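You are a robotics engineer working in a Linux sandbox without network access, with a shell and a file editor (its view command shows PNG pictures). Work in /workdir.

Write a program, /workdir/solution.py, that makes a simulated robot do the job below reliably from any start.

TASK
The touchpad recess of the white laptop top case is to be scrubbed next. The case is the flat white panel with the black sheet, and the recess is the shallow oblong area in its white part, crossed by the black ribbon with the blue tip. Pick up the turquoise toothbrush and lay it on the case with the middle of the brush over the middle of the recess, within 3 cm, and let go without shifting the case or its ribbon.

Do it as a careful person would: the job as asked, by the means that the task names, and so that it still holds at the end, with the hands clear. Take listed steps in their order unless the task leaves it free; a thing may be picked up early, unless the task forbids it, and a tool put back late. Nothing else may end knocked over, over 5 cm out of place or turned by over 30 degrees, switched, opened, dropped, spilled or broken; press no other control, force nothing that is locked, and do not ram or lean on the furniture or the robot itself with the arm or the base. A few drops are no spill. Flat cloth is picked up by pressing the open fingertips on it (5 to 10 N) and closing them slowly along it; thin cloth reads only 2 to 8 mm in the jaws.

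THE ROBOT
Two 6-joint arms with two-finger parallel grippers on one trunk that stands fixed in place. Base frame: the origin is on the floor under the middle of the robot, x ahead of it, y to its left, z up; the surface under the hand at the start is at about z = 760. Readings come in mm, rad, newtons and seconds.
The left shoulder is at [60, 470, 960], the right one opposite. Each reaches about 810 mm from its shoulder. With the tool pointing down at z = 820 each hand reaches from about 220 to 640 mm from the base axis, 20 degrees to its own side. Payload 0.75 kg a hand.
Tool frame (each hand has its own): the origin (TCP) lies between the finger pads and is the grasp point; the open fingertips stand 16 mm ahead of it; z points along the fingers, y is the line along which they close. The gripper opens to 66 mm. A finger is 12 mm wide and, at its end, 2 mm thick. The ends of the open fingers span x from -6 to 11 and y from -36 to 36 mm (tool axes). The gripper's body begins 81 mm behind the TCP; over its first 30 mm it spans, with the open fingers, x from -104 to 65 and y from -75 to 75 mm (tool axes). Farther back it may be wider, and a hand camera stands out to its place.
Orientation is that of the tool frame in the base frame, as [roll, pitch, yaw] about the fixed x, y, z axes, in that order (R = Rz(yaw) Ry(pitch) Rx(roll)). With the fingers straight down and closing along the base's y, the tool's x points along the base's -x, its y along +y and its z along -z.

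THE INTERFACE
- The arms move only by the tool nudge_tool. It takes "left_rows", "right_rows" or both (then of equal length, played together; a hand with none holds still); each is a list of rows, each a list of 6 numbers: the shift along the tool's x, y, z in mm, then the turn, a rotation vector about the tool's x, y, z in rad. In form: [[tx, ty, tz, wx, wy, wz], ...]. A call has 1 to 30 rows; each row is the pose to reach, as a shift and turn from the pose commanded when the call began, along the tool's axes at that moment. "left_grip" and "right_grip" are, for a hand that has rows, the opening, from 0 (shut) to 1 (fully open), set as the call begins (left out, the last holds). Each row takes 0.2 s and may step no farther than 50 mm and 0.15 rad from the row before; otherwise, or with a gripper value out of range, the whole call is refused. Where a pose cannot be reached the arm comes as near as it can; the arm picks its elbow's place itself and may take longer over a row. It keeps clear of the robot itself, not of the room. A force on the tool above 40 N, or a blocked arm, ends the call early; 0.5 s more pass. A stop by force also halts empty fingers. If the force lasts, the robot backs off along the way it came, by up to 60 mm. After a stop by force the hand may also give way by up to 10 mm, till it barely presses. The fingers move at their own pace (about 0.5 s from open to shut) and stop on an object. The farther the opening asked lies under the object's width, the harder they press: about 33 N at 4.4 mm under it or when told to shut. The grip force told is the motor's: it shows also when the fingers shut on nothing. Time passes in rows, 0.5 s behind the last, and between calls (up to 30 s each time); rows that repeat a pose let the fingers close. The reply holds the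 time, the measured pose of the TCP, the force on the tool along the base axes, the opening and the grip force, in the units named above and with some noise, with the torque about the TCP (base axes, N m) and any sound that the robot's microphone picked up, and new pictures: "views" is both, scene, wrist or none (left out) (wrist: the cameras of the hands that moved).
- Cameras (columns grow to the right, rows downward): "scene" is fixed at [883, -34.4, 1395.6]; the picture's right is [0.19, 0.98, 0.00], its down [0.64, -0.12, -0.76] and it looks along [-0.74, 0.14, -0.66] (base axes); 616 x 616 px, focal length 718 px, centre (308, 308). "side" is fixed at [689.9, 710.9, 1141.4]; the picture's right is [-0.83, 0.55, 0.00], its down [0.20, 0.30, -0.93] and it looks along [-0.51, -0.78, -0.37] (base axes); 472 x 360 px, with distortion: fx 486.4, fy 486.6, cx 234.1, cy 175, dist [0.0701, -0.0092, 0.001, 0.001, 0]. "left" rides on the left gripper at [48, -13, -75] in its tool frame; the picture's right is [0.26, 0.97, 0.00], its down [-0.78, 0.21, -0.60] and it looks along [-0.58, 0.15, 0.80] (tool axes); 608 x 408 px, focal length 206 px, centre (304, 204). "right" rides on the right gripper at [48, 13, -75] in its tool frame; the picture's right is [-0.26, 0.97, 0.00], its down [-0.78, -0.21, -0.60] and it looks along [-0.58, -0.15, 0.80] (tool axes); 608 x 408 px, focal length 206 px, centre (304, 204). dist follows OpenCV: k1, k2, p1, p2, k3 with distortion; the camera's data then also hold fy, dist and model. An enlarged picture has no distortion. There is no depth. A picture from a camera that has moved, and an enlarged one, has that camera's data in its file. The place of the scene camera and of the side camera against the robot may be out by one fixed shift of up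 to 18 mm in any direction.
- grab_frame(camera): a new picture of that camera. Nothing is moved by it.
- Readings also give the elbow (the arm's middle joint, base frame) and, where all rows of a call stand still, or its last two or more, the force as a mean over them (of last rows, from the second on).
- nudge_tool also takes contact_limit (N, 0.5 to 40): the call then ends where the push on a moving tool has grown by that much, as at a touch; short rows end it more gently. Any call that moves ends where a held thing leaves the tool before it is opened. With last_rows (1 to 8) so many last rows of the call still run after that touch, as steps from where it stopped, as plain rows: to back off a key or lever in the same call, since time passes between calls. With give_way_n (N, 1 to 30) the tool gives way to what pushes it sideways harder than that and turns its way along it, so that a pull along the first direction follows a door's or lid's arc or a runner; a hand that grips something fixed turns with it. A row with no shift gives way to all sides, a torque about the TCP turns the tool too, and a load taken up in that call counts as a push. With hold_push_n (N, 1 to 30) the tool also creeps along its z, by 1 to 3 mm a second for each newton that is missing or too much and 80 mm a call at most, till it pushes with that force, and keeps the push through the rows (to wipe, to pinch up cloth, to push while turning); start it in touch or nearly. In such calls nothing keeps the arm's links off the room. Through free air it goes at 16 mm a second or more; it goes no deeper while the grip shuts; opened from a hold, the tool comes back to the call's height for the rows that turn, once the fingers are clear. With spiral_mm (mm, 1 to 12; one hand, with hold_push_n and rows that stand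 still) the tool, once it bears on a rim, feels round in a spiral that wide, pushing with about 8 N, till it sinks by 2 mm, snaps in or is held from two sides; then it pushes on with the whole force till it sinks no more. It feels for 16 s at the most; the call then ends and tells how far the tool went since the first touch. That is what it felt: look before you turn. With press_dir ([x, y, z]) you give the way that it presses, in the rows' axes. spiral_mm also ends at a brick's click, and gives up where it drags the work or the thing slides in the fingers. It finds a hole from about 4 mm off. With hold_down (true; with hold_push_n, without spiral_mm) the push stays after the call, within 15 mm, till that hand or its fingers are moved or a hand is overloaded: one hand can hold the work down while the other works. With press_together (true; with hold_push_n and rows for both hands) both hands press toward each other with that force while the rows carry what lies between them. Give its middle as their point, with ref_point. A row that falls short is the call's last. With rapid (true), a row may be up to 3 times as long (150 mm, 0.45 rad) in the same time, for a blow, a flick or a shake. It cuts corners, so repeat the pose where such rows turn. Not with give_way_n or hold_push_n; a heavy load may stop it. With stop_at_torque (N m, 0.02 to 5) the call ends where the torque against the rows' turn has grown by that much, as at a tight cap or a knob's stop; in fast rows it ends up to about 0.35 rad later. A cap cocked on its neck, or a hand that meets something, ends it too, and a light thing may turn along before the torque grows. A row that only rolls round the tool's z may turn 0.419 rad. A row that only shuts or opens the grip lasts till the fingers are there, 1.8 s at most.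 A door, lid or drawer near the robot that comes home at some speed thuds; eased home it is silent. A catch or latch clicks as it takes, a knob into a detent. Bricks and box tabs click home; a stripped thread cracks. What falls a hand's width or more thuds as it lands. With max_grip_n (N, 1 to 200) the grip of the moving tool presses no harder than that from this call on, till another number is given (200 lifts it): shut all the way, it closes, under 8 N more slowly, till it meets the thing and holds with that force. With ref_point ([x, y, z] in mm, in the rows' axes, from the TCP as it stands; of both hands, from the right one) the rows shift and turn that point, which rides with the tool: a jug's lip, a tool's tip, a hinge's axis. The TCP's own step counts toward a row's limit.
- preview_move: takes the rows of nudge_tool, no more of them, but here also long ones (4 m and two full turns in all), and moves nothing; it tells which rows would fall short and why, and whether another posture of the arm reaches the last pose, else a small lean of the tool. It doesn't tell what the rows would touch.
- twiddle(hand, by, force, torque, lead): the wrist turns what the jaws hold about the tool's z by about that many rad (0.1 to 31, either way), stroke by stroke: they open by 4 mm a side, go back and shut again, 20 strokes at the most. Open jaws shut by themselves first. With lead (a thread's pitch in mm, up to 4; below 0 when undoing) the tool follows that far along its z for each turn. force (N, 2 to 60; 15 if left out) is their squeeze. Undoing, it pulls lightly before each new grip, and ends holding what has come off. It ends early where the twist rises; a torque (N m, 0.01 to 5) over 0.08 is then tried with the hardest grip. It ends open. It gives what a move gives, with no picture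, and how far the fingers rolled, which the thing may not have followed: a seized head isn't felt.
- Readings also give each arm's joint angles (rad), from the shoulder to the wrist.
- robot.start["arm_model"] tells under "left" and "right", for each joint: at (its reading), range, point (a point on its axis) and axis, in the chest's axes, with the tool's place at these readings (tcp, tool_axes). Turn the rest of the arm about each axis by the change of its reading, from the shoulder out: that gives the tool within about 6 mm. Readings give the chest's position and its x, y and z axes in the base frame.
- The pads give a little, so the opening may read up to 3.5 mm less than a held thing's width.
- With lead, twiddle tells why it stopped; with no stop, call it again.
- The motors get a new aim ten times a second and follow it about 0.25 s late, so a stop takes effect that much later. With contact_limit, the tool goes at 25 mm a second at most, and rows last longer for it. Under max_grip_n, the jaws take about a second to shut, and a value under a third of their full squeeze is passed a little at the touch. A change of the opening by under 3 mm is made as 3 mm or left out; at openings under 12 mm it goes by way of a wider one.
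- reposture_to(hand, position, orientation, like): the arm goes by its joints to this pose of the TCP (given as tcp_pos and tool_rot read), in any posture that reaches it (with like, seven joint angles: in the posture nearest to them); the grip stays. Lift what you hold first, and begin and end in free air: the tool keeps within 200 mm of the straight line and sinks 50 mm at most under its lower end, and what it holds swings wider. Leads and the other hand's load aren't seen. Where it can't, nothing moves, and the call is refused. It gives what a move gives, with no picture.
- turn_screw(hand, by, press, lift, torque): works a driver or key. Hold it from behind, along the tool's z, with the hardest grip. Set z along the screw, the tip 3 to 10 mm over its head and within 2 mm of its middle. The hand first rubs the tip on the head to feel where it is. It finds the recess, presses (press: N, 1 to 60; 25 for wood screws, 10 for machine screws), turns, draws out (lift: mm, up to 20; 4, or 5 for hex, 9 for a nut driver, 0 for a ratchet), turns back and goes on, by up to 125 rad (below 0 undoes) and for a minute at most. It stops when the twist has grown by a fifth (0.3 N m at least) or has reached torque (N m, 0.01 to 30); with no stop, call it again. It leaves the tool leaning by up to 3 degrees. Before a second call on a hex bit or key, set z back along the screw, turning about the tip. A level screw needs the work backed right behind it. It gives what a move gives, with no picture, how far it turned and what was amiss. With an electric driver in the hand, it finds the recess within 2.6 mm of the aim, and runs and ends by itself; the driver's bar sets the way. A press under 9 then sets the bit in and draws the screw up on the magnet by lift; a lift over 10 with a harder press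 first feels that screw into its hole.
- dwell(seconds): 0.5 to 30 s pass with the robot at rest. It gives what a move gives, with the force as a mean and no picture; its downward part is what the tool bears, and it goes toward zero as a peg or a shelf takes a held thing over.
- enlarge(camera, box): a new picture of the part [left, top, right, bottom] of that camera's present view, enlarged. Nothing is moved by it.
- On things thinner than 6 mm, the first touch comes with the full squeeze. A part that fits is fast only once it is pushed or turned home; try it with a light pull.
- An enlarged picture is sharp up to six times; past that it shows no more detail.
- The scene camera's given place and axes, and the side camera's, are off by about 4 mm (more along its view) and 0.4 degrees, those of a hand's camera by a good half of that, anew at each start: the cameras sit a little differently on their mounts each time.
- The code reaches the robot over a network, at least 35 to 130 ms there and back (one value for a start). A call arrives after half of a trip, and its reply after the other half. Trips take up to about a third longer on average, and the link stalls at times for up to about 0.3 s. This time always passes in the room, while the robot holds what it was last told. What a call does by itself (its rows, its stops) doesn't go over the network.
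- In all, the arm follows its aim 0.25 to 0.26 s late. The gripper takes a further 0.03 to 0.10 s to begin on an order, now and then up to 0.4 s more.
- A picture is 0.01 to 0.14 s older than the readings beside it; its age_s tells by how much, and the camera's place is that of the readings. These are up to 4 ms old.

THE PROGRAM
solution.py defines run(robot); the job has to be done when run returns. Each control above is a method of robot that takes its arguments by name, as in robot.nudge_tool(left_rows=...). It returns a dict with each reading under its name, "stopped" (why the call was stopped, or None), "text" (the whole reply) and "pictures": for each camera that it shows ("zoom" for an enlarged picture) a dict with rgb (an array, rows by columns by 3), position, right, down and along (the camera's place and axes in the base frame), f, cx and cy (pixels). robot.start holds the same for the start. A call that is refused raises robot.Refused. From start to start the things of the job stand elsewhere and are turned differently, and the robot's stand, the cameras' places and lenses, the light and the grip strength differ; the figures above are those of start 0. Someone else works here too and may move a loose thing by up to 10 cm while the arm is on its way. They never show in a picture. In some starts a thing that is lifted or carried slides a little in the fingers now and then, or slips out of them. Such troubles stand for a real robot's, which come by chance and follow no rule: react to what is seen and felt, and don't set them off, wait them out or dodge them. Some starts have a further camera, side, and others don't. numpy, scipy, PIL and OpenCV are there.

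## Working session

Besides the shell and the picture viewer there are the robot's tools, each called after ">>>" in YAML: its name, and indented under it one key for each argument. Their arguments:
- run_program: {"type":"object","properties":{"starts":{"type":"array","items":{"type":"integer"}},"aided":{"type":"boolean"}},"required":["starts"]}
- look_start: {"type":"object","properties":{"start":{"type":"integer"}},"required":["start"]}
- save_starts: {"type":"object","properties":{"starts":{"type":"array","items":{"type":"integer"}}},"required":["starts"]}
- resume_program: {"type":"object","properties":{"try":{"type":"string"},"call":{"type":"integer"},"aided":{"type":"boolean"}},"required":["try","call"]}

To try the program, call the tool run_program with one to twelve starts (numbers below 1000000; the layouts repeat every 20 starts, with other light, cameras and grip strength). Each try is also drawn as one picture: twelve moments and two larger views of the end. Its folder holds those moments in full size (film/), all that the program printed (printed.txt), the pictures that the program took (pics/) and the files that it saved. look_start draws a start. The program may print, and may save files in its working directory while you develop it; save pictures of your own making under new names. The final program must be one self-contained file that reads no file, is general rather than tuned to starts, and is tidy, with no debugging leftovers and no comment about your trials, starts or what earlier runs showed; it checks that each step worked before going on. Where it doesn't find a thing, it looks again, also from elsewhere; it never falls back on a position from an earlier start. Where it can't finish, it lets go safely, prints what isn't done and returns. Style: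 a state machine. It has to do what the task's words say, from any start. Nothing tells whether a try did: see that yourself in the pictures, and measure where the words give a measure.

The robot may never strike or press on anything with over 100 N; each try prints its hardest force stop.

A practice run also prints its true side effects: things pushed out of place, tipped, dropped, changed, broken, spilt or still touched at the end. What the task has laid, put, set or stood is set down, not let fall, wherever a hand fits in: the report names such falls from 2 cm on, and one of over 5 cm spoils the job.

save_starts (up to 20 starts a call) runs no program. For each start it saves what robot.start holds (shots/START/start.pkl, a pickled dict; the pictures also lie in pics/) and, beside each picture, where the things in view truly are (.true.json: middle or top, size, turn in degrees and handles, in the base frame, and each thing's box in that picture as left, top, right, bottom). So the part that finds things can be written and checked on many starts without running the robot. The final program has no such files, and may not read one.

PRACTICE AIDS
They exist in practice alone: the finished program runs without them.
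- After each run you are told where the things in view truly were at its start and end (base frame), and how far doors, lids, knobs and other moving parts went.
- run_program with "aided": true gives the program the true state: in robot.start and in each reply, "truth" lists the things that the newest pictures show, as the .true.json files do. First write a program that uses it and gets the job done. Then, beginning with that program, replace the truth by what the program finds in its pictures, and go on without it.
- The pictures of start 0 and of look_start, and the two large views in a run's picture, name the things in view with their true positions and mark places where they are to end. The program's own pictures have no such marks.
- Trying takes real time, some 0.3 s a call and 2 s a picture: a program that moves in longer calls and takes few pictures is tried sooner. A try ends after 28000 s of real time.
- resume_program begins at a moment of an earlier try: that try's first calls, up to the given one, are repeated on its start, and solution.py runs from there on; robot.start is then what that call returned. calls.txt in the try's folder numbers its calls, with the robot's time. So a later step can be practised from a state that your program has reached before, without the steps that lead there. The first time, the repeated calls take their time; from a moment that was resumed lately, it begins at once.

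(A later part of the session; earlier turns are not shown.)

```bash
cd /workdir && cat src/dev.py && ls runs runs/005_start0 && cat runs/005_start0/trace.txt
```

```text
# ---- development harness ----
import pickle
_Job = Job
class Spy:
    def __init__(s, robot):
        s.r = robot; s.start = robot.start; s.Refused = robot.Refused; s.T = {}; s.log = []; s.state = ''; s.last = dict(robot.start); s.job=None; s.lines=[]
        s.note(robot.start)
    def note(s, r):
        for t in r.get('truth') or []: s.T[t['name']] = t
        s.last.update(r)
    def nudge_tool(s, **kw):
        r = s.r.nudge_tool(**kw); s.note(r)
        side = 'left' if 'left_rows' in kw else 'right'
        h = [h for h in s.job.hands if h.side == side][0]
        row = np.array(kw[side + '_rows'][-1]); aim = h.aim_tcp + h.aim_axes @ row[:3]
        p = np.array(r[side + '_tcp_pos']); o = heading(h.azimuth(p))
        s.lines.append(f"  {s.state:8s} {side[0]} t{r['time_s']:.1f} at {np.round(p,1)} r{h.reach(p):.0f} lag {(p-aim)@o:.1f} {(p-aim)[2]:.1f} F {r[side+'_wrist_force']} o {r[side+'_opening']} {r['stopped'] or ''}")
        return r
    def grab_frame(s, **kw):
        r = s.r.grab_frame(**kw); s.note(r)
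        c = kw['camera']; p = dict(r['pictures'][c]); p['rgb'] = cv2.imencode('.png', p['rgb'])[1]
        s.log.append((s.state, {**{k: v for k, v in s.last.items() if k not in ('truth', 'text', 'arm_model')}, 'pictures': {c: p}, 'T': dict(s.T)}))
        return r
def run(robot):
    spy = Spy(robot); job = _Job(spy); spy.job = job
    for st in State:
        if st is State.END: continue
        def wrapf(f, name):
            def g():
                spy.state = name
                nxt = f()
                b = spy.T.get('old toothbrush'); rb = spy.T.get('keyboard ribbon')
                h = job.hand
                line = f"{name}>{nxt.name} {h.side[0]} t{spy.last['time_s']:.0f} pt{np.round(h.point).astype(int)} tilt{np.round(np.degrees(Rotation.from_matrix(h.tilt).as_rotvec()[:2])).astype(int)}"
                if name in ('SURVEY', 'ALIGN') and job.brush: line += f" B{np.round(job.brush.middle[:2]).astype(int)}{np.degrees(job.brush.yaw):.0f} m{job.brush.match:.2f}"
                if name in ('SURVEY', 'AIM', 'APPROACH') and job.case: line += f" C{np.round(on_case(job.case, CASE_RECESS)).astype(int)}{np.degrees(job.case.yaw):.0f} m{job.case.match:.2f}"
                if name in ('SURVEY', 'AIM') and job.place: line += f" P{np.round(job.place.middle[:2]).astype(int)}{np.degrees(job.place.yaw):.0f}"
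                if name in ('GRIP', 'CARRY', 'LOWER'): line += f" s{job.station:.0f} dr{np.degrees(job.droop):.0f} sk{np.degrees(job.skew):.0f} gh{job.grip_height:.1f} o{h.reading('opening')}"
                if b: line += f" |true {[int(v) for v in b['centre']]} {b['yaw']:.0f} {b['tilt']}"
                spy.lines.append(line)
                return nxt
            return g
        setattr(job, st.name.lower(), wrapf(getattr(job, st.name.lower()), st.name))
    try:
        job.run()
    finally:
        pickle.dump(spy.log, open('log.pkl', 'wb')); open('trace.txt', 'w').write('\n'.join(spy.lines) + '\n')
runs:
002_start0
003_start8
004_start1
005_start0

runs/005_start0:
calls.txt
film
film.png
log.pkl
pics
printed.txt
solution.py
trace.txt
SURVEY>APPROACH l t0 pt[393 275 981] tilt[0 0] B[366 273]90 m0.99 C[ 387 -130  769]0 m0.94 P[270 -32]90 |true [381, 280, 768] -90 0
  APPROACH r t6.1 at [ 284.  -297.6  991.5] r283 lag -1.4 -3.8 F [10.9, 8.6, 2.8] o 65.9 
  APPROACH l t9.5 at [366.1 308.8 865.9] r346 lag 4.1 6.9 F [0.2, -1.5, 4.9] o 65.9 
APPROACH>ALIGN l t10 pt[366 309 855] tilt[0 0] C[ 387 -130  769]0 m0.94 |true [381, 280, 768] -90 0
  ALIGN    l t11.2 at [376.7 309.9 818.4] r355 lag 2.5 4.3 F [-8.6, 3.6, 4.6] o 65.9 
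ALIGN>WITHDRAW l t11 pt[377 310 807] tilt[0 0] B[382 274]95 m0.99 |true [290, 247, 768] -98 0
  WITHDRAW l t12.7 at [378.8 310.7 863.7] r356 lag -4.6 -10.8 F [-0.9, 0.2, -10.5] o 65.9 
WITHDRAW>SURVEY l t13 pt[379 311 853] tilt[0 0] |true [288, 246, 768] -98 0
SURVEY>APPROACH l t13 pt[379 311 853] tilt[0 0] B[272 238]83 m1.00 C[ 387 -130  769]0 m0.93 P[270 -32]90 |true [288, 246, 768] -98 0
  APPROACH l t15.7 at [282.5 273.2 872.4] r297 lag 0.4 -4.4 F [11.8, -9.2, -3.0] o 65.9 
APPROACH>ALIGN l t16 pt[282 273 861] tilt[0 0] C[ 387 -130  769]0 m0.93 |true [288, 246, 768] -98 0
  ALIGN    l t17.7 at [288.4 271.7 820.9] r303 lag 5.8 6.9 F [0.1, 0.6, 6.7] o 65.9 
  ALIGN    l t19.2 at [288.8 277.1 796.6] r299 lag 5.9 5.5 F [3.3, -2.0, 8.4] o 65.9 
  ALIGN    l t20.6 at [290.6 278.7 784.9] r300 lag 6.4 6.4 F [1.9, -1.9, 6.7] o 31.9 
ALIGN>GRIP l t21 pt[291 279 774] tilt[0 0] B[288 243]87 m0.99 |true [288, 246, 768] -98 0
  GRIP     l t21.9 at [290.7 278.7 783.2] r300 lag 6.5 6.7 F [3.6, -3.0, 7.6] o 31.9 
  GRIP     l t23.0 at [289.9 279.1 780.9] r299 lag 5.6 6.4 F [2.8, -3.6, 7.9] o 31.9 
  GRIP     l t24.2 at [289.9 279.  778.1] r299 lag 5.7 5.6 F [0.7, -3.5, 7.4] o 31.9 
  GRIP     l t25.4 at [290.1 279.3 777.1] r299 lag 5.7 6.6 F [1.7, -1.3, 12.6] o 31.9 
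  GRIP     l t26.6 at [290.3 279.3 777. ] r299 lag 5.8 8.5 F [2.4, -0.9, 20.0] o 32.3 
  GRIP     l t27.4 at [290.  279.3 777.1] r299 lag 5.6 2.7 F [3.1, -1.9, 3.8] o 31.7 
  GRIP     l t28.1 at [288.8 280.  777.3] r297 lag 4.2 0.9 F [4.2, -3.4, -3.2] o 31.9 
  GRIP     l t28.9 at [287.8 280.8 777.2] r296 lag 2.9 -1.2 F [3.4, -2.2, -1.7] o 31.9 
  GRIP     l t29.7 at [286.4 281.7 777.1] r295 lag 1.3 -3.3 F [5.8, -3.7, -8.9] o 31.9 
  GRIP     l t30.4 at [284.9 282.9 777.1] r293 lag -0.6 -5.3 F [5.0, -5.2, -10.0] o 31.9 
  GRIP     l t31.2 at [284.2 283.8 778.6] r292 lag -1.8 -5.8 F [3.1, -2.6, -11.6] o 31.9 
  GRIP     l t33.0 at [284.6 283.4 779.5] r292 lag -1.2 -4.9 F [6.1, -6.5, -4.1] o 15.0 
  GRIP     l t34.8 at [285.6 283.2 809.8] r293 lag -4.9 -7.3 F [-1.6, 0.8, -12.3] o 15.0 
GRIP>CARRY l t35 pt[285 283 799] tilt[0 0] s36 dr0 sk0 gh3.5 o15.0 |true [285, 247, 798] -95 1
  CARRY    l t37.1 at [279.  195.3 806.6] r351 lag 0.1 1.6 F [-7.5, 11.7, 2.5] o 15.0 
  CARRY    l t39.5 at [277.1 104.6 814.3] r425 lag -1.7 3.9 F [-7.6, 14.9, 1.5] o 15.0 
  CARRY    l t42.0 at [267.4   5.5 808.2] r509 lag -1.4 0.1 F [-8.8, 20.4, 2.2] o 15.0 
CARRY>AIM l t42 pt[268   6 797] tilt[0 0] s39 dr-0 sk3 gh3.5 o15.0 |true [269, -31, 796] -94 3
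AIM>LOWER l t42 pt[268   6 797] tilt[-2  2] C[ 402 -115  770]4 m0.84 P[270 -32]90 |true [269, -31, 796] -94 3
  LOWER    l t43.8 at [271.3   4.  804.1] r512 lag 3.1 4.7 F [1.2, -3.7, 5.3] o 15.0 
  LOWER    l t45.5 at [270.2   7.1 786.6] r508 lag 3.3 4.8 F [1.6, -4.1, 5.6] o 15.0 
  LOWER    l t46.7 at [270.1   7.6 785.5] r508 lag 2.8 5.2 F [2.2, -4.4, 6.2] o 15.0 
  LOWER    l t47.9 at [270.6   8.4 784. ] r507 lag 2.3 5.2 F [-0.2, -2.1, 5.1] o 15.0 
  LOWER    l t49.0 at [270.3   9.  782.2] r507 lag 1.6 4.9 F [-5.3, 10.8, 4.8] o 15.0 
  LOWER    l t50.2 at [270.5   8.7 782. ] r507 lag 2.0 6.2 F [-0.5, 2.9, 6.2] o 15.0 
  LOWER    l t51.3 at [270.5   8.5 780.7] r507 lag 2.2 6.4 F [-2.8, 4.7, 8.1] o 15.0 
  LOWER    l t52.5 at [270.6   8.4 780.7] r507 lag 2.3 7.9 F [-6.9, 12.5, 9.5] o 15.0 
  LOWER    l t53.3 at [270.7   8.3 780.7] r508 lag 2.4 3.4 F [-7.4, 14.1, 4.0] o 15.0 
LOWER>RELEASE l t53 pt[271   8 770] tilt[-2  2] s39 dr-0 sk3 gh3.5 o15.0 |true [270, -28, 768] -95 1
  RELEASE  l t54.8 at [270.9   9.2 779.7] r507 lag 1.7 2.4 F [-4.1, 8.1, 3.4] o 27.9 
RELEASE>WITHDRAW l t55 pt[271   9 769] tilt[-2  2] |true [270, -28, 768] -95 0
  WITHDRAW l t56.6 at [269.8  10.1 806. ] r506 lag -7.3 -21.9 F [-0.5, 2.2, -10.2] o 27.9 
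  WITHDRAW l t58.4 at [271.4   6.6 865.5] r509 lag -4.8 -22.4 F [-1.5, 1.5, -9.5] o 65.9 
WITHDRAW>SURVEY l t58 pt[271   7 855] tilt[-2  2] |true [270, -28, 768] -95 0
SURVEY>APPROACH r t58 pt[ 283 -299  983] tilt[0 0] B[255 -37]85 m0.99 C[ 387 -130  769]0 m0.94 P[ 387 -130]90 |true [270, -28, 768] -95 0
  APPROACH l t61.7 at [ 284.5  292.8 1010.4] r286 lag 4.4 -3.0 F [12.0, -10.6, 1.7] o 65.9 
  APPROACH r t66.4 at [263.6 -58.4 886. ] r459 lag -0.1 4.8 F [-3.5, -9.9, 3.0] o 65.9 
  APPROACH r t68.0 at [258.8  -6.8 864.1] r504 lag -0.6 5.1 F [-8.0, -18.3, -0.5] o 65.9 
APPROACH>ALIGN r t68 pt[259  -7 853] tilt[0 0] C[ 387 -130  769]0 m0.94 |true [270, -28, 768] -95 0
  ALIGN    r t70.0 at [257.6  17.3 820.8] r526 lag -0.4 4.9 F [-8.5, -19.2, 2.3] o 65.9 
  ALIGN    r t71.4 at [261.6  15.9 802.5] r526 lag 3.8 9.4 F [0.6, 2.1, 5.6] o 65.9 
  ALIGN    r t73.1 at [264.4  10.5 783.6] r522 lag 4.1 9.0 F [1.9, 3.8, 6.2] o 31.9 
ALIGN>GRIP r t73 pt[265  11 773] tilt[0 0] B[255 -24]77 m0.99 |true [270, -28, 768] -95 0
  GRIP     r t74.3 at [264.4  10.3 783.1] r522 lag 3.9 10.5 F [-0.4, -2.0, 9.2] o 31.9 
  GRIP     r t75.1 at [264.5  10.3 783.2] r522 lag 4.0 6.1 F [-1.6, -3.5, 5.8] o 31.9 
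  GRIP     r t75.8 at [264.5  10.2 783.2] r522 lag 3.9 4.1 F [0.0, -1.0, 2.1] o 31.9 
  GRIP     r t76.6 at [264.2   9.7 783.5] r521 lag 3.3 2.4 F [-0.2, 0.1, 0.1] o 31.9 
  GRIP     r t77.4 at [263.6   8.9 783.5] r520 lag 2.3 0.4 F [-0.2, -0.9, -0.3] o 31.9 
  GRIP     r t78.1 at [263.4   7.3 783.5] r519 lag 0.8 -1.6 F [-0.8, -2.2, -1.7] o 31.9 
  GRIP     r t78.9 at [262.9   6.2 783.6] r518 lag -0.4 -3.5 F [-3.0, -7.8, -2.9] o 31.9 
  GRIP     r t79.9 at [262.8   6.  783.8] r517 lag -0.7 -5.3 F [-1.6, -4.7, -3.3] o 31.9 
  GRIP     r t80.7 at [262.6   5.3 784. ] r517 lag -1.4 -7.1 F [-0.9, -1.7, -3.8] o 31.9 
  GRIP     r t81.5 at [262.6   5.2 784.2] r516 lag -1.5 -8.9 F [0.3, 4.3, -4.7] o 31.9 
  GRIP     r t83.3 at [262.6   5.1 784.5] r516 lag -1.6 -8.6 F [2.4, 3.2, 0.3] o 14.4 
  GRIP     r t84.9 at [262.8   4.5 812.3] r516 lag -6.3 -17.1 F [1.6, 1.0, -9.6] o 14.4 
GRIP>CARRY r t85 pt[263   4 801] tilt[0 0] s36 dr0 sk3 gh8.5 o14.4 |true [266, -29, 797] -95 4
  CARRY    r t87.2 at [323.5 -41.3 815.3] r503 lag -1.5 -13.8 F [11.0, 19.6, -6.3] o 14.4 
  CARRY    r t89.5 at [385.1 -99.1 814.3] r493 lag -2.1 -11.5 F [14.1, 16.6, -5.7] o 14.4 
CARRY>AIM r t90 pt[385 -99 803] tilt[0 0] s29 dr6 sk0 gh8.5 o14.4 |true [395, -132, 801] -81 3
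AIM>LOWER r t90 pt[ 386 -100  803] tilt[5 6] C[ 391 -120  770]-9 m0.93 P[ 391 -116]81 |true [395, -132, 801] -81 3
  LOWER    r t91.7 at [394.9 -89.6 809.9] r507 lag 1.6 5.4 F [-14.3, -13.3, 1.9] o 14.4 
  LOWER    r t93.4 at [396.  -87.6 798.1] r509 lag -0.4 5.0 F [-13.0, -12.7, 3.3] o 14.4 
  LOWER    r t94.5 at [396.7 -87.4 797.1] r510 lag 0.2 5.5 F [-7.8, -8.8, 4.3] o 14.2 
  LOWER    r t95.7 at [397.4 -87.3 796.2] r510 lag 0.8 6.1 F [-7.6, -9.0, 4.1] o 14.2 
  LOWER    r t96.9 at [397.8 -87.  795.7] r511 lag 1.3 7.1 F [-7.7, -9.1, 5.4] o 14.2 
  LOWER    r t98.0 at [397.9 -86.9 795.8] r511 lag 1.4 8.7 F [-4.3, -6.0, 4.8] o 14.2 
  LOWER    r t99.2 at [398.1 -86.5 793.9] r511 lag 1.8 8.3 F [-6.6, -7.1, 5.2] o 14.2 
  LOWER    r t100.4 at [398.7 -86.2 792.2] r512 lag 2.5 8.1 F [-5.7, -5.2, 4.4] o 14.2 
  LOWER    r t101.5 at [398.4 -85.9 791. ] r512 lag 2.5 8.4 F [-5.7, -8.1, 7.6] o 14.2 
  LOWER    r t102.7 at [398.5 -85.7 790.9] r512 lag 2.7 9.8 F [-7.0, -9.1, 9.5] o 14.2 
  LOWER    r t103.5 at [398.6 -85.7 791. ] r512 lag 2.8 5.5 F [2.2, 0.0, 6.6] o 14.2 
LOWER>RELEASE r t104 pt[399 -86 780] tilt[5 5] s31 dr9 sk0 gh8.5 o14.2 |true [400, -119, 774] -90 3
  RELEASE  r t105.0 at [398.  -85.4 790.9] r512 lag 2.6 5.4 F [-2.8, -4.2, 2.3] o 28.3 
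RELEASE>WITHDRAW r t105 pt[398 -85 780] tilt[5 5] |true [401, -119, 774] -88 4
  WITHDRAW r t106.6 at [398.9 -83.9 811.9] r514 lag -4.4 -16.3 F [-1.9, -1.4, -8.5] o 28.3 
  WITHDRAW r t108.4 at [397.2 -85.5 866. ] r511 lag -5.2 -16.3 F [-1.0, -0.2, -9.1] o 65.9 
WITHDRAW>SURVEY r t108 pt[397 -86 855] tilt[5 5] |true [401, -119, 774] -88 4
SURVEY>FINISH r t108 pt[397 -86 855] tilt[5 5] B[ 394 -114]85 m0.98 C[ 391 -116  772]-7 m0.94 P[ 393 -117]82 |true [401, -119, 774] -88 4
  FINISH   r t113.9 at [ 307.6 -257.3  981.9] r326 lag 3.6 -3.6 F [11.5, 9.5, -1.1] o 65.9 
  FINISH   r t115.4 at [ 287.1 -295.  1005. ] r287 lag 3.2 -2.3 F [11.5, 9.2, 0.4] o 65.9 
FINISH>END r t115 pt[ 287 -295  994] tilt[5 5] |true [401, -119, 774] -88 4
```

View /workdir/runs/005_start0/film.png

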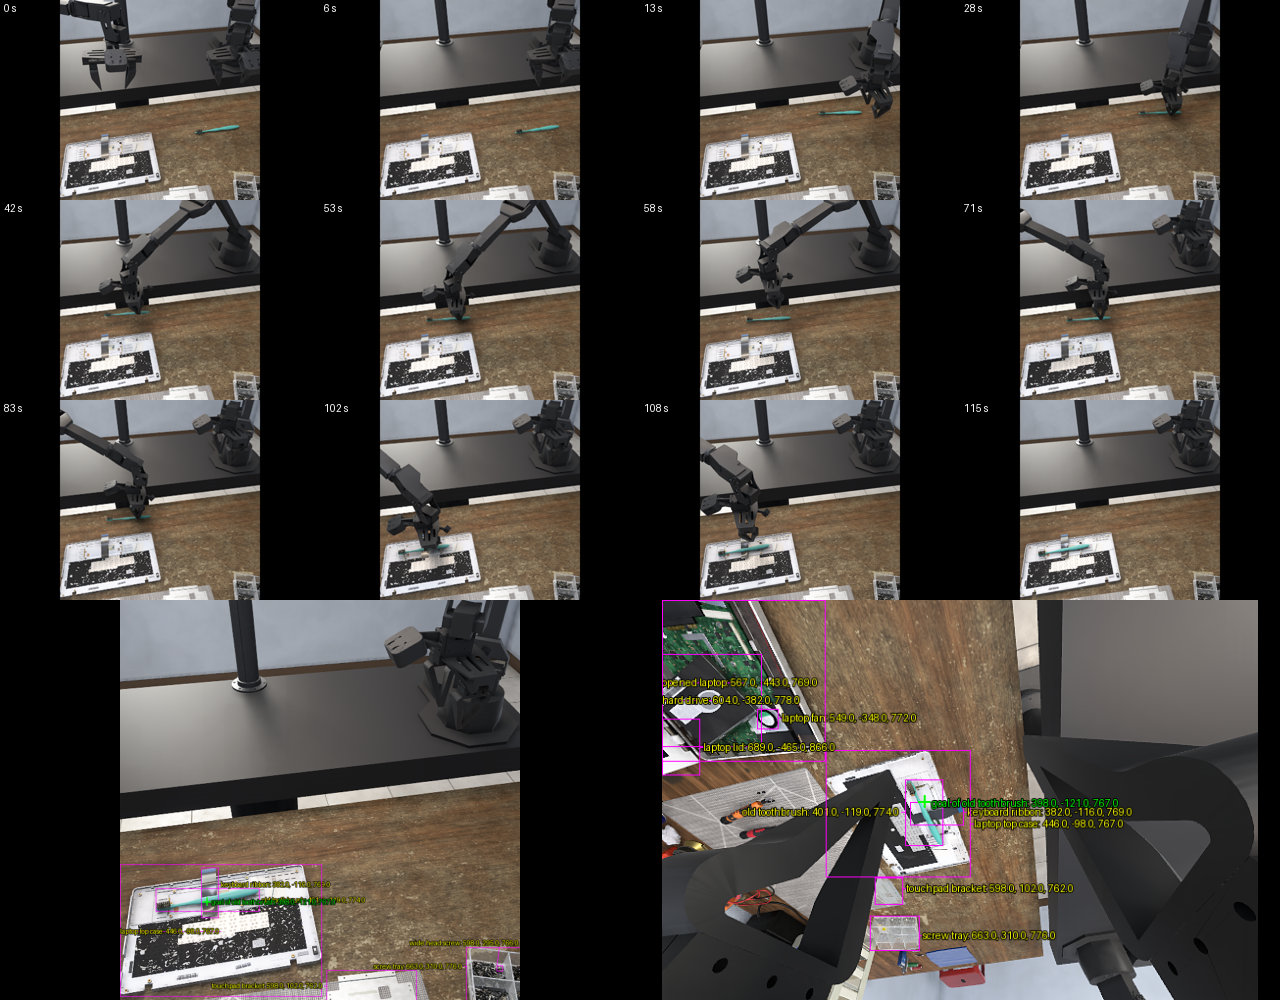

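>>> run_program:
  starts: [1,2,3,8,15,5]
  aided: true

```text
start 1: the program ran to its end; ended at 134 s after 116 calls; force stops 0; side effects: none; picture: runs/006_start1/film.png
truly, at the start (base frame, mm): old toothbrush middle [333.0, 114.0, 768.0], turned -90.0 degrees; touchpad recess top [448.0, -171.0, 767.0], turned -90.0 degrees; keyboard ribbon middle [431.0, -166.0, 769.0], its own corners [[380.0, -154.0, 766.0], [380.0, -178.0, 766.0], [483.0, -178.0, 768.0], [483.0, -154.0, 768.0]], 100% lying open; laptop top case middle [496.0, -149.0, 767.0], turned -90.0 degrees; touchpad bracket middle [648.0, 52.0, 762.0], turned -94.0 degrees; screw tray middle [713.0, 260.0, 776.0], turned -109.0 degrees; yellow warning plate middle [750.0, 242.0, 765.0], turned -132.0 degrees; hard drive middle [654.0, -432.0, 778.0], turned -78.0 degrees; opened laptop middle [617.0, -493.0, 769.0], turned -100.0 degrees
truly, at the end (base frame, mm): old toothbrush middle [449.0, -166.0, 774.0], turned -90.0 degrees; touchpad recess top [448.0, -171.0, 767.0], turned -90.0 degrees; keyboard ribbon middle [431.0, -166.0, 768.0], its own corners [[380.0, -154.0, 768.0], [380.0, -178.0, 768.0], [483.0, -178.0, 768.0], [483.0, -154.0, 768.0]], 100% lying open; laptop top case middle [496.0, -149.0, 767.0], turned -90.0 degrees; laptop fan middle [599.0, -398.0, 772.0], turned to -0.0 degrees (shut 0.0, open 360.0); opened laptop middle [617.0, -493.0, 769.0], turned -100.0 degrees
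truly, parts that move: laptop fan turns from 0 (shut) to 360 (open) degrees: -0 at the start, -0 to -0 on the way, -0 at the end
The brush's middle lies 6 mm from the middle of the recess.
Done: the toothbrush lies over the touchpad recess, and the hands are clear.

start 2: the program ran to its end; ended at 186 s after 171 calls; force stops 0; side effects: none; picture: runs/006_start2/film.png
truly, at the start (base frame, mm): old toothbrush middle [393.0, 289.0, 768.0], turned -90.0 degrees; touchpad recess top [398.0, -121.0, 767.0], turned -90.0 degrees; keyboard ribbon middle [381.0, -116.0, 769.0], its own corners [[330.0, -104.0, 766.0], [330.0, -128.0, 766.0], [433.0, -128.0, 768.0], [433.0, -104.0, 768.0]], 100% lying open; laptop top case middle [446.0, -99.0, 767.0], turned -90.0 degrees; touchpad bracket middle [598.0, 102.0, 762.0], turned -94.0 degrees; screw tray middle [663.0, 310.0, 776.0], turned -109.0 degrees
truly, at the end (base frame, mm): old toothbrush middle [400.0, -118.0, 774.0], turned -94.0 degrees; touchpad recess top [398.0, -121.0, 767.0], turned -90.0 degrees; keyboard ribbon middle [382.0, -116.0, 768.0], its own corners [[330.0, -104.0, 768.0], [330.0, -128.0, 768.0], [433.0, -128.0, 768.0], [433.0, -104.0, 768.0]], 100% lying open; laptop top case middle [446.0, -98.0, 767.0], turned -90.0 degrees; laptop fan middle [549.0, -348.0, 772.0], turned to -0.0 degrees (shut 0.0, open 360.0); opened laptop middle [567.0, -443.0, 769.0], turned -100.0 degrees; hard drive middle [604.0, -382.0, 778.0], turned -78.0 degrees; touchpad bracket middle [598.0, 102.0, 762.0], turned -94.0 degrees; screw tray middle [663.0, 310.0, 776.0], turned -109.0 degrees
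truly, parts that move: third tower drawer slides from 0 (shut) to 95 (open) mm: 0 at the start, 0 to 0 on the way, 0 at the end; fourth tower drawer slides from 0 (shut) to 95 (open) mm: 0 at the start, 0 to 0 on the way, 0 at the end; bottom tower drawer slides from 0 (shut) to 95 (open) mm: 0 at the start, 0 to 0 on the way, 0 at the end; second tower drawer slides from 0 (shut) to 95 (open) mm: 56 at the start, 56 to 56 on the way, 56 at the end; laptop fan turns from 0 (shut) to 360 (open) degrees: -0 at the start, -0 to -0 on the way, -0 at the end
Trying again: the toothbrush is no longer under the hand.
The brush's middle lies 4 mm from the middle of the recess.
Done: the toothbrush lies over the touchpad recess, and the hands are clear.

start 3: the program ran to its end; ended at 1147 s after 1565 calls; force stops 0; side effects: none; picture: runs/006_start3/film.png
truly, at the start (base frame, mm): old toothbrush middle [378.0, 271.0, 768.0], turned -90.0 degrees; touchpad recess top [448.0, -121.0, 767.0], turned -90.0 degrees; keyboard ribbon middle [431.0, -116.0, 769.0], its own corners [[380.0, -104.0, 766.0], [380.0, -128.0, 766.0], [483.0, -128.0, 768.0], [483.0, -104.0, 768.0]], 100% lying open; laptop top case middle [496.0, -99.0, 767.0], turned -90.0 degrees; touchpad bracket middle [648.0, 102.0, 762.0], turned -94.0 degrees; screw tray middle [713.0, 310.0, 776.0], turned -109.0 degrees
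truly, at the end (base frame, mm): old toothbrush middle [380.0, 267.0, 768.0], turned -90.0 degrees; touchpad recess top [448.0, -121.0, 767.0], turned -90.0 degrees; keyboard ribbon middle [431.0, -116.0, 769.0], its own corners [[380.0, -104.0, 766.0], [380.0, -128.0, 766.0], [483.0, -128.0, 768.0], [483.0, -104.0, 768.0]], 100% lying open; laptop top case middle [496.0, -99.0, 767.0], turned -90.0 degrees; laptop fan middle [599.0, -348.0, 772.0], turned to -0.0 degrees (shut 0.0, open 360.0); opened laptop middle [617.0, -443.0, 769.0], turned -100.0 degrees; hard drive middle [654.0, -382.0, 778.0], turned -78.0 degrees
truly, parts that move: laptop fan turns from 0 (shut) to 360 (open) degrees: -0 at the start, -0 to -0 on the way, -0 at the end
 is not where it was.
Trying again: the place is not where it was.
Trying again: the place is not where it was.
Trying again: the place is not where it was.
Trying again: the place is not where it was.
Trying again: the place is not where it was.
Trying again: the place is not where it was.
Trying again: the place is not where it was.
Trying again: the place is not where it was.
Trying again: the place is not where it was.
Trying again: the place is not where it was.
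Trying again: the place is not where it was.
Trying again: the place is not where it was.
Trying again: the place is not where it was.
Trying again: the place is not where it was.
Trying again: the place is not where it was.
Trying again: the place is not where it was.
Trying again: the place is not where it was.
Trying again: the place is not where it was.
Trying again: the place is not where it was.
Trying again: the place is not where it was.
Trying again: the place is not where it was.
Trying again: the place is not where it was.
Trying again: the place is not where it was.
Trying again: the place is not where it was.
Trying again: the place is not where it was.
Trying again: the place is not where it was.
Trying again: the place is not where it was.
Trying again: the place is not where it was.
Trying again: the place is not where it was.
Trying again: the place is not where it was.
Trying again: the place is not where it was.
Trying again: the place is not where it was.
Trying again: the place is not where it was.
Trying again: the place is not where it was.
Trying again: the place is not where it was.
Trying again: the place is not where it was.
Trying again: the place is not where it was.
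Trying again: the place is not where it was.
Trying again: the place is not where it was.
Trying again: the place is not where it was.
Trying again: the place is not where it was.
Trying again: the place is not where it was.
Trying again: the place is not where it was.
Trying again: the place is not where it was.
Trying again: the place is not where it was.
Trying again: the place is not where it was.
Trying again: the place is not where it was.
Trying again: the place is not where it was.
Trying again: the place is not where it was.
Trying again: the place is not where it was.
Trying again: the place is not where it was.
Trying again: the place is not where it was.
Trying again: the place is not where it was.
Not done: the toothbrush is not known to lie over the recess; the place is not where it was.

start 8: the program ran to its end; ended at 141 s after 135 calls; force stops 0; side effects: none; picture: runs/006_start8/film.png
truly, at the start (base frame, mm): old toothbrush middle [343.0, 208.0, 768.0], turned -90.0 degrees; touchpad recess top [448.0, -71.0, 767.0], turned -90.0 degrees; keyboard ribbon middle [431.0, -66.0, 769.0], its own corners [[380.0, -54.0, 766.0], [380.0, -78.0, 766.0], [483.0, -78.0, 768.0], [483.0, -54.0, 768.0]], 100% lying open; laptop top case middle [496.0, -49.0, 767.0], turned -90.0 degrees; touchpad bracket middle [648.0, 152.0, 762.0], turned -94.0 degrees
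truly, at the end (base frame, mm): old toothbrush middle [452.0, -63.0, 774.0], turned -91.0 degrees; touchpad recess top [448.0, -71.0, 767.0], turned -90.0 degrees; keyboard ribbon middle [432.0, -66.0, 768.0], its own corners [[380.0, -53.0, 768.0], [380.0, -77.0, 768.0], [483.0, -78.0, 768.0], [483.0, -54.0, 768.0]], 100% lying open; laptop fan middle [599.0, -298.0, 772.0], turned to -0.0 degrees (shut 0.0, open 360.0); laptop top case middle [496.0, -48.0, 767.0], turned -90.0 degrees; opened laptop middle [617.0, -393.0, 769.0], turned -100.0 degrees; hard drive middle [654.0, -332.0, 778.0], turned -78.0 degrees
truly, parts that move: laptop fan turns from 0 (shut) to 360 (open) degrees: -0 at the start, -0 to -0 on the way, -0 at the end
Trying again: the toothbrush is not where it was.
The brush's middle lies 9 mm from the middle of the recess.
Done: the toothbrush lies over the touchpad recess, and the hands are clear.

start 15: the program ran to its end; ended at 134 s after 122 calls; force stops 0; side effects: none; picture: runs/006_start15/film.png
truly, at the start (base frame, mm): old toothbrush middle [404.0, 302.0, 768.0], turned -90.0 degrees; touchpad recess top [448.0, -71.0, 767.0], turned -90.0 degrees; keyboard ribbon middle [431.0, -66.0, 769.0], its own corners [[380.0, -54.0, 766.0], [380.0, -78.0, 766.0], [483.0, -78.0, 768.0], [483.0, -54.0, 768.0]], 100% lying open; laptop top case middle [496.0, -49.0, 767.0], turned -90.0 degrees; touchpad bracket middle [648.0, 152.0, 762.0], turned -94.0 degrees; screw tray middle [713.0, 360.0, 776.0], turned -109.0 degrees; laptop fan middle [599.0, -298.0, 772.0], turned to -0.0 degrees (shut 0.0, open 360.0)
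truly, at the end (base frame, mm): old toothbrush middle [453.0, -66.0, 774.0], turned -89.0 degrees; touchpad recess top [448.0, -71.0, 767.0], turned -90.0 degrees; keyboard ribbon middle [432.0, -66.0, 768.0], its own corners [[380.0, -54.0, 768.0], [380.0, -78.0, 768.0], [483.0, -78.0, 768.0], [483.0, -54.0, 768.0]], 100% lying open; laptop fan middle [599.0, -298.0, 772.0], turned to -0.0 degrees (shut 0.0, open 360.0); laptop top case middle [496.0, -48.0, 767.0], turned -90.0 degrees; opened laptop middle [617.0, -393.0, 769.0], turned -100.0 degrees; hard drive middle [654.0, -332.0, 778.0], turned -78.0 degrees
truly, parts that move: laptop fan turns from 0 (shut) to 360 (open) degrees: -0 at the start, -0 to -0 on the way, -0 at the end; third tower drawer slides from 0 (shut) to 95 (open) mm: 0 at the start, 0 to 0 on the way, 0 at the end; fourth tower drawer slides from 0 (shut) to 95 (open) mm: 0 at the start, 0 to 0 on the way, 0 at the end; bottom tower drawer slides from 0 (shut) to 95 (open) mm: 0 at the start, 0 to 0 on the way, 0 at the end; second tower drawer slides from 0 (shut) to 95 (open) mm: 56 at the start, 56 to 56 on the way, 56 at the end
Trying again: the toothbrush is not where it was.
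The brush's middle lies 7 mm from the middle of the recess.
Done: the toothbrush lies over the touchpad recess, and the hands are clear.

start 5: the program ran to its end; ended at 121 s after 114 calls; force stops 0; side effects: none; picture: runs/006_start5/film.png
truly, at the start (base frame, mm): old toothbrush middle [456.0, 141.0, 768.0], turned -90.0 degrees; touchpad recess top [448.0, -121.0, 767.0], turned -90.0 degrees; keyboard ribbon middle [431.0, -116.0, 769.0], its own corners [[380.0, -104.0, 766.0], [380.0, -128.0, 766.0], [483.0, -128.0, 768.0], [483.0, -104.0, 768.0]], 100% lying open; laptop top case middle [496.0, -99.0, 767.0], turned -90.0 degrees; touchpad bracket middle [648.0, 102.0, 762.0], turned -94.0 degrees; laptop fan middle [599.0, -348.0, 772.0], turned to -0.0 degrees (shut 0.0, open 360.0)
truly, at the end (base frame, mm): old toothbrush middle [451.0, -114.0, 774.0], turned -90.0 degrees; touchpad recess top [448.0, -121.0, 767.0], turned -90.0 degrees; keyboard ribbon middle [432.0, -116.0, 769.0], its own corners [[381.0, -103.0, 766.0], [381.0, -127.0, 766.0], [483.0, -128.0, 768.0], [483.0, -104.0, 768.0]], 100% lying open; laptop top case middle [496.0, -99.0, 767.0], turned -90.0 degrees; laptop fan middle [599.0, -348.0, 772.0], turned to -0.0 degrees (shut 0.0, open 360.0); opened laptop middle [617.0, -443.0, 769.0], turned -100.0 degrees; hard drive middle [654.0, -382.0, 778.0], turned -78.0 degrees
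truly, parts that move: laptop fan turns from 0 (shut) to 360 (open) degrees: -0 at the start, -0 to -0 on the way, -0 at the end; second tower drawer slides from 0 (shut) to 95 (open) mm: 56 at the start, 56 to 56 on the way, 56 at the end; third tower drawer slides from 0 (shut) to 95 (open) mm: 0 at the start, 0 to 0 on the way, 0 at the end; fourth tower drawer slides from 0 (shut) to 95 (open) mm: 0 at the start, 0 to 0 on the way, 0 at the end; bottom tower drawer slides from 0 (shut) to 95 (open) mm: 0 at the start, 0 to 0 on the way, 0 at the end
The brush's middle lies 6 mm from the middle of the recess.
Done: the toothbrush lies over the touchpad recess, and the hands are clear.
```

```bash
cd /workdir && grep -v '^  ' runs/006_start3/trace.txt | head -40; head -60 runs/006_start3/trace.txt | tail -35
```

```text
SURVEY>APPROACH l t0 pt[ 379  259 1022] tilt[0 0] B[385 274]90 m0.97 C[ 457 -123  770]-0 m0.93 P[326 -36]90 |true [378, 271, 768] -90 0
APPROACH>ALIGN l t10 pt[384 309 854] tilt[ 0 -1] C[ 455 -125  767]1 m0.78 |true [378, 271, 768] -90 0
ALIGN>GRIP l t15 pt[378 304 773] tilt[ 0 -1] B[378 268]91 m0.99 |true [378, 271, 768] -90 0
GRIP>CARRY l t31 pt[372 307 800] tilt[ 0 -1] s36 dr0 sk0 gh2.0 o15.1 |true [374, 270, 801] -87 1
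CARRY>AIM l t40 pt[328   5 801] tilt[ 0 -1] s41 dr3 sk3 gh2.0 o14.9 |true [329, -29, 802] -91 1
AIM>CARRY l t42 pt[328  35 809] tilt[ 0 -1] C[ 457 -123  770]-0 m0.92 P[326 -36]90 |true [329, 2, 809] -91 2
CARRY>AIM l t45 pt[326   9 796] tilt[ 0 -1] s39 dr-0 sk2 gh2.0 o14.9 |true [328, -25, 796] -91 1
AIM>CARRY l t47 pt[327  40 804] tilt[ 0 -1] C[ 457 -123  770]-0 m0.92 P[326 -36]90 |true [328, 6, 804] -91 2
CARRY>AIM l t52 pt[325  -1 801] tilt[ 0 -1] s36 dr6 sk1 gh2.0 o14.5 |true [326, -31, 799] -91 4
AIM>CARRY l t54 pt[325  30 810] tilt[ 0 -1] C[ 457 -123  770]-0 m0.92 P[326 -36]90 |true [326, 1, 807] -92 5
CARRY>AIM l t56 pt[326   4 795] tilt[ 0 -1] s36 dr6 sk1 gh2.0 o14.5 |true [327, -25, 793] -91 4
AIM>CARRY l t58 pt[325  36 804] tilt[ 0 -1] C[ 447 -124  769]0 m0.79 P[326 -36]90 |true [326, 6, 801] -92 5
CARRY>AIM l t61 pt[327   5 796] tilt[ 0 -1] s35 dr6 sk1 gh2.0 o14.5 |true [328, -24, 794] -91 3
AIM>CARRY l t62 pt[325  36 804] tilt[ 0 -1] C[ 457 -123  770]-0 m0.94 P[326 -36]90 |true [326, 6, 802] -91 5
CARRY>AIM l t66 pt[327   5 796] tilt[ 0 -1] s35 dr6 sk1 gh2.0 o14.5 |true [328, -24, 794] -91 3
AIM>CARRY l t68 pt[325  36 805] tilt[ 0 -1] C[ 457 -123  770]-0 m0.92 P[326 -36]90 |true [327, 7, 802] -91 5
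CARRY>AIM l t70 pt[326   5 795] tilt[ 0 -1] s35 dr6 sk1 gh2.0 o14.5 |true [327, -24, 794] -91 3
AIM>CARRY l t72 pt[325  36 804] tilt[ 0 -1] C[ 448 -124  768]1 m0.77 P[326 -36]90 |true [326, 7, 802] -91 5
CARRY>AIM l t74 pt[327   4 796] tilt[ 0 -1] s36 dr6 sk1 gh2.0 o14.5 |true [328, -25, 794] -91 3
AIM>CARRY l t76 pt[326  35 804] tilt[ 0 -1] C[ 457 -123  770]-0 m0.94 P[326 -36]90 |true [327, 6, 802] -91 5
CARRY>AIM l t79 pt[326   4 795] tilt[ 0 -1] s35 dr6 sk1 gh2.0 o14.5 |true [328, -25, 794] -91 3
AIM>CARRY l t81 pt[325  35 804] tilt[ 0 -1] C[ 457 -123  770]-0 m0.94 P[326 -36]90 |true [326, 8, 801] -91 5
CARRY>AIM l t84 pt[327   3 800] tilt[ 0 -1] s33 dr6 sk0 gh2.0 o14.3 |true [329, -24, 799] -91 3
AIM>CARRY l t86 pt[325  34 809] tilt[ 0 -1] C[ 457 -123  770]-0 m0.92 P[326 -36]90 |true [326, 7, 806] -92 5
CARRY>AIM l t89 pt[326   3 801] tilt[ 0 -1] s33 dr6 sk0 gh2.0 o14.3 |true [327, -24, 799] -91 3
AIM>CARRY l t91 pt[325  35 811] tilt[ 0 -1] C[ 457 -123  770]-0 m0.92 P[326 -36]90 |true [326, 8, 808] -92 5
CARRY>AIM l t95 pt[327   3 801] tilt[ 0 -1] s33 dr6 sk0 gh2.0 o14.3 |true [328, -25, 799] -91 3
AIM>CARRY l t97 pt[326  33 809] tilt[ 0 -1] C[ 457 -123  770]-0 m0.94 P[326 -36]90 |true [327, 6, 807] -92 5
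CARRY>AIM l t100 pt[327   3 801] tilt[ 0 -1] s32 dr6 sk0 gh2.0 o14.3 |true [328, -24, 799] -91 3
AIM>CARRY l t102 pt[326  34 809] tilt[ 0 -1] C[ 457 -123  770]-0 m0.92 P[326 -36]90 |true [327, 7, 806] -92 5
CARRY>AIM l t105 pt[326   3 801] tilt[ 0 -1] s32 dr6 sk0 gh2.0 o14.3 |true [327, -24, 799] -91 3
AIM>CARRY l t107 pt[325  34 809] tilt[ 0 -1] C[ 457 -123  770]-0 m0.92 P[326 -36]90 |true [326, 7, 807] -92 5
CARRY>AIM l t110 pt[326   3 801] tilt[ 0 -1] s33 dr6 sk0 gh2.0 o14.3 |true [327, -24, 799] -91 3
AIM>CARRY l t112 pt[325  35 810] tilt[ 0 -1] C[ 457 -123  770]-0 m0.92 P[326 -36]90 |true [326, 8, 807] -92 5
CARRY>AIM l t115 pt[326   3 800] tilt[ 0 -1] s33 dr6 sk0 gh2.0 o14.3 |true [327, -24, 799] -91 3
AIM>CARRY l t117 pt[325  34 808] tilt[ 0 -1] C[ 457 -123  770]-0 m0.92 P[326 -36]90 |true [326, 7, 806] -92 5
CARRY>AIM l t120 pt[327   3 800] tilt[ 0 -1] s32 dr6 sk0 gh2.0 o14.3 |true [328, -24, 798] -91 3
AIM>CARRY l t122 pt[326  34 807] tilt[ 0 -1] C[ 457 -123  770]-0 m0.92 P[378 268]91 |true [327, 7, 805] -92 5
CARRY>AIM l t130 pt[378 300 802] tilt[ 0 -1] s32 dr6 sk0 gh2.0 o14.3 |true [377, 270, 801] -91 3
AIM>CARRY l t132 pt[378 334 811] tilt[ 0 -1] C[ 457 -123  770]-0 m0.92 P[378 268]91 |true [377, 304, 810] -91 3
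  CARRY    l t37.9 at [337.3  81.9 810.6] r477 lag -1.5 1.5 F [-9.9, 16.8, 1.9] o 15.1 
  CARRY    l t40.1 at [327.8   4.9 812.1] r537 lag -1.4 1.6 F [-12.2, 22.2, 1.2] o 14.9 
CARRY>AIM l t40 pt[328   5 801] tilt[ 0 -1] s41 dr3 sk3 gh2.0 o14.9 |true [329, -29, 802] -91 1
  AIM      l t42.1 at [327.8  35.  820.2] r511 lag -2.8 -16.8 F [11.9, -21.2, -4.7] o 14.9 
AIM>CARRY l t42 pt[328  35 809] tilt[ 0 -1] C[ 457 -123  770]-0 m0.92 P[326 -36]90 |true [329, 2, 809] -91 2
  CARRY    l t45.2 at [326.4   8.7 806.6] r533 lag -0.7 1.6 F [-11.7, 21.5, 1.4] o 14.9 
CARRY>AIM l t45 pt[326   9 796] tilt[ 0 -1] s39 dr-0 sk2 gh2.0 o14.9 |true [328, -25, 796] -91 1
  AIM      l t47.2 at [327.2  39.3 815.1] r507 lag -2.8 -16.2 F [12.3, -20.7, -5.3] o 14.9 
AIM>CARRY l t47 pt[327  40 804] tilt[ 0 -1] C[ 457 -123  770]-0 m0.92 P[326 -36]90 |true [328, 6, 804] -91 2
  CARRY    l t50.1 at [327.2   9.3 806.4] r533 lag -1.0 1.4 F [-11.8, 21.4, 1.3] o 14.5 
  CARRY    l t51.6 at [325.1  -1.5 811.9] r541 lag -1.2 1.3 F [-11.8, 23.1, 0.7] o 14.5 
CARRY>AIM l t52 pt[325  -1 801] tilt[ 0 -1] s36 dr6 sk1 gh2.0 o14.5 |true [326, -31, 799] -91 4
  AIM      l t53.6 at [325.6  29.5 820.7] r514 lag -2.5 -16.3 F [12.0, -23.5, -4.7] o 14.5 
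AIM>CARRY l t54 pt[325  30 810] tilt[ 0 -1] C[ 457 -123  770]-0 m0.92 P[326 -36]90 |true [326, 1, 807] -92 5
  CARRY    l t56.5 at [326.3   4.4 806.4] r536 lag -1.0 1.4 F [-11.4, 22.8, 1.8] o 14.5 
CARRY>AIM l t56 pt[326   4 795] tilt[ 0 -1] s36 dr6 sk1 gh2.0 o14.5 |true [327, -25, 793] -91 4
  AIM      l t58.5 at [325.4  35.3 814.5] r509 lag -3.2 -16.8 F [11.9, -21.7, -5.6] o 14.5 
AIM>CARRY l t58 pt[325  36 804] tilt[ 0 -1] C[ 447 -124  769]0 m0.79 P[326 -36]90 |true [326, 6, 801] -92 5
  CARRY    l t60.6 at [326.6   4.8 806.8] r536 lag -1.4 1.8 F [-11.3, 21.7, 1.1] o 14.5 
CARRY>AIM l t61 pt[327   5 796] tilt[ 0 -1] s35 dr6 sk1 gh2.0 o14.5 |true [328, -24, 794] -91 3
  AIM      l t62.5 at [325.4  35.2 815.3] r509 lag -2.9 -16.3 F [12.4, -21.1, -5.3] o 14.5 
AIM>CARRY l t62 pt[325  36 804] tilt[ 0 -1] C[ 457 -123  770]-0 m0.94 P[326 -36]90 |true [326, 6, 802] -91 5
  CARRY    l t65.5 at [326.6   5.2 806.5] r536 lag -1.3 1.5 F [-11.9, 21.2, 1.2] o 14.5 
CARRY>AIM l t66 pt[327   5 796] tilt[ 0 -1] s35 dr6 sk1 gh2.0 o14.5 |true [328, -24, 794] -91 3
  AIM      l t67.5 at [325.5  35.8 815.5] r509 lag -3.0 -15.8 F [11.2, -22.0, -4.6] o 14.5 
AIM>CARRY l t68 pt[325  36 805] tilt[ 0 -1] C[ 457 -123  770]-0 m0.92 P[326 -36]90 |true [327, 7, 802] -91 5
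  CARRY    l t70.4 at [326.    5.2 806.4] r536 lag -1.4 1.4 F [-11.4, 21.8, 1.7] o 14.5 
CARRY>AIM l t70 pt[326   5 795] tilt[ 0 -1] s35 dr6 sk1 gh2.0 o14.5 |true [327, -24, 794] -91 3
  AIM      l t72.4 at [325.3  36.  815.1] r509 lag -2.9 -16.1 F [12.2, -22.5, -5.2] o 14.5 
AIM>CARRY l t72 pt[325  36 804] tilt[ 0 -1] C[ 448 -124  768]1 m0.77 P[326 -36]90 |true [326, 7, 802] -91 5
  CARRY    l t74.3 at [326.7   4.4 807.1] r537 lag -1.1 2.1 F [-10.8, 22.6, 1.4] o 14.5 
CARRY>AIM l t74 pt[327   4 796] tilt[ 0 -1] s36 dr6 sk1 gh2.0 o14.5 |true [328, -25, 794] -91 3
  AIM      l t76.3 at [326.2  34.7 815. ] r510 lag -2.4 -17.0 F [12.0, -21.9, -5.1] o 14.5 
AIM>CARRY l t76 pt[326  35 804] tilt[ 0 -1] C[ 457 -123  770]-0 m0.94 P[326 -36]90 |true [327, 6, 802] -91 5
  CARRY    l t79.3 at [326.3   4.4 806.2] r536 lag -1.4 1.2 F [-11.4, 20.2, 2.2] o 14.5 
```

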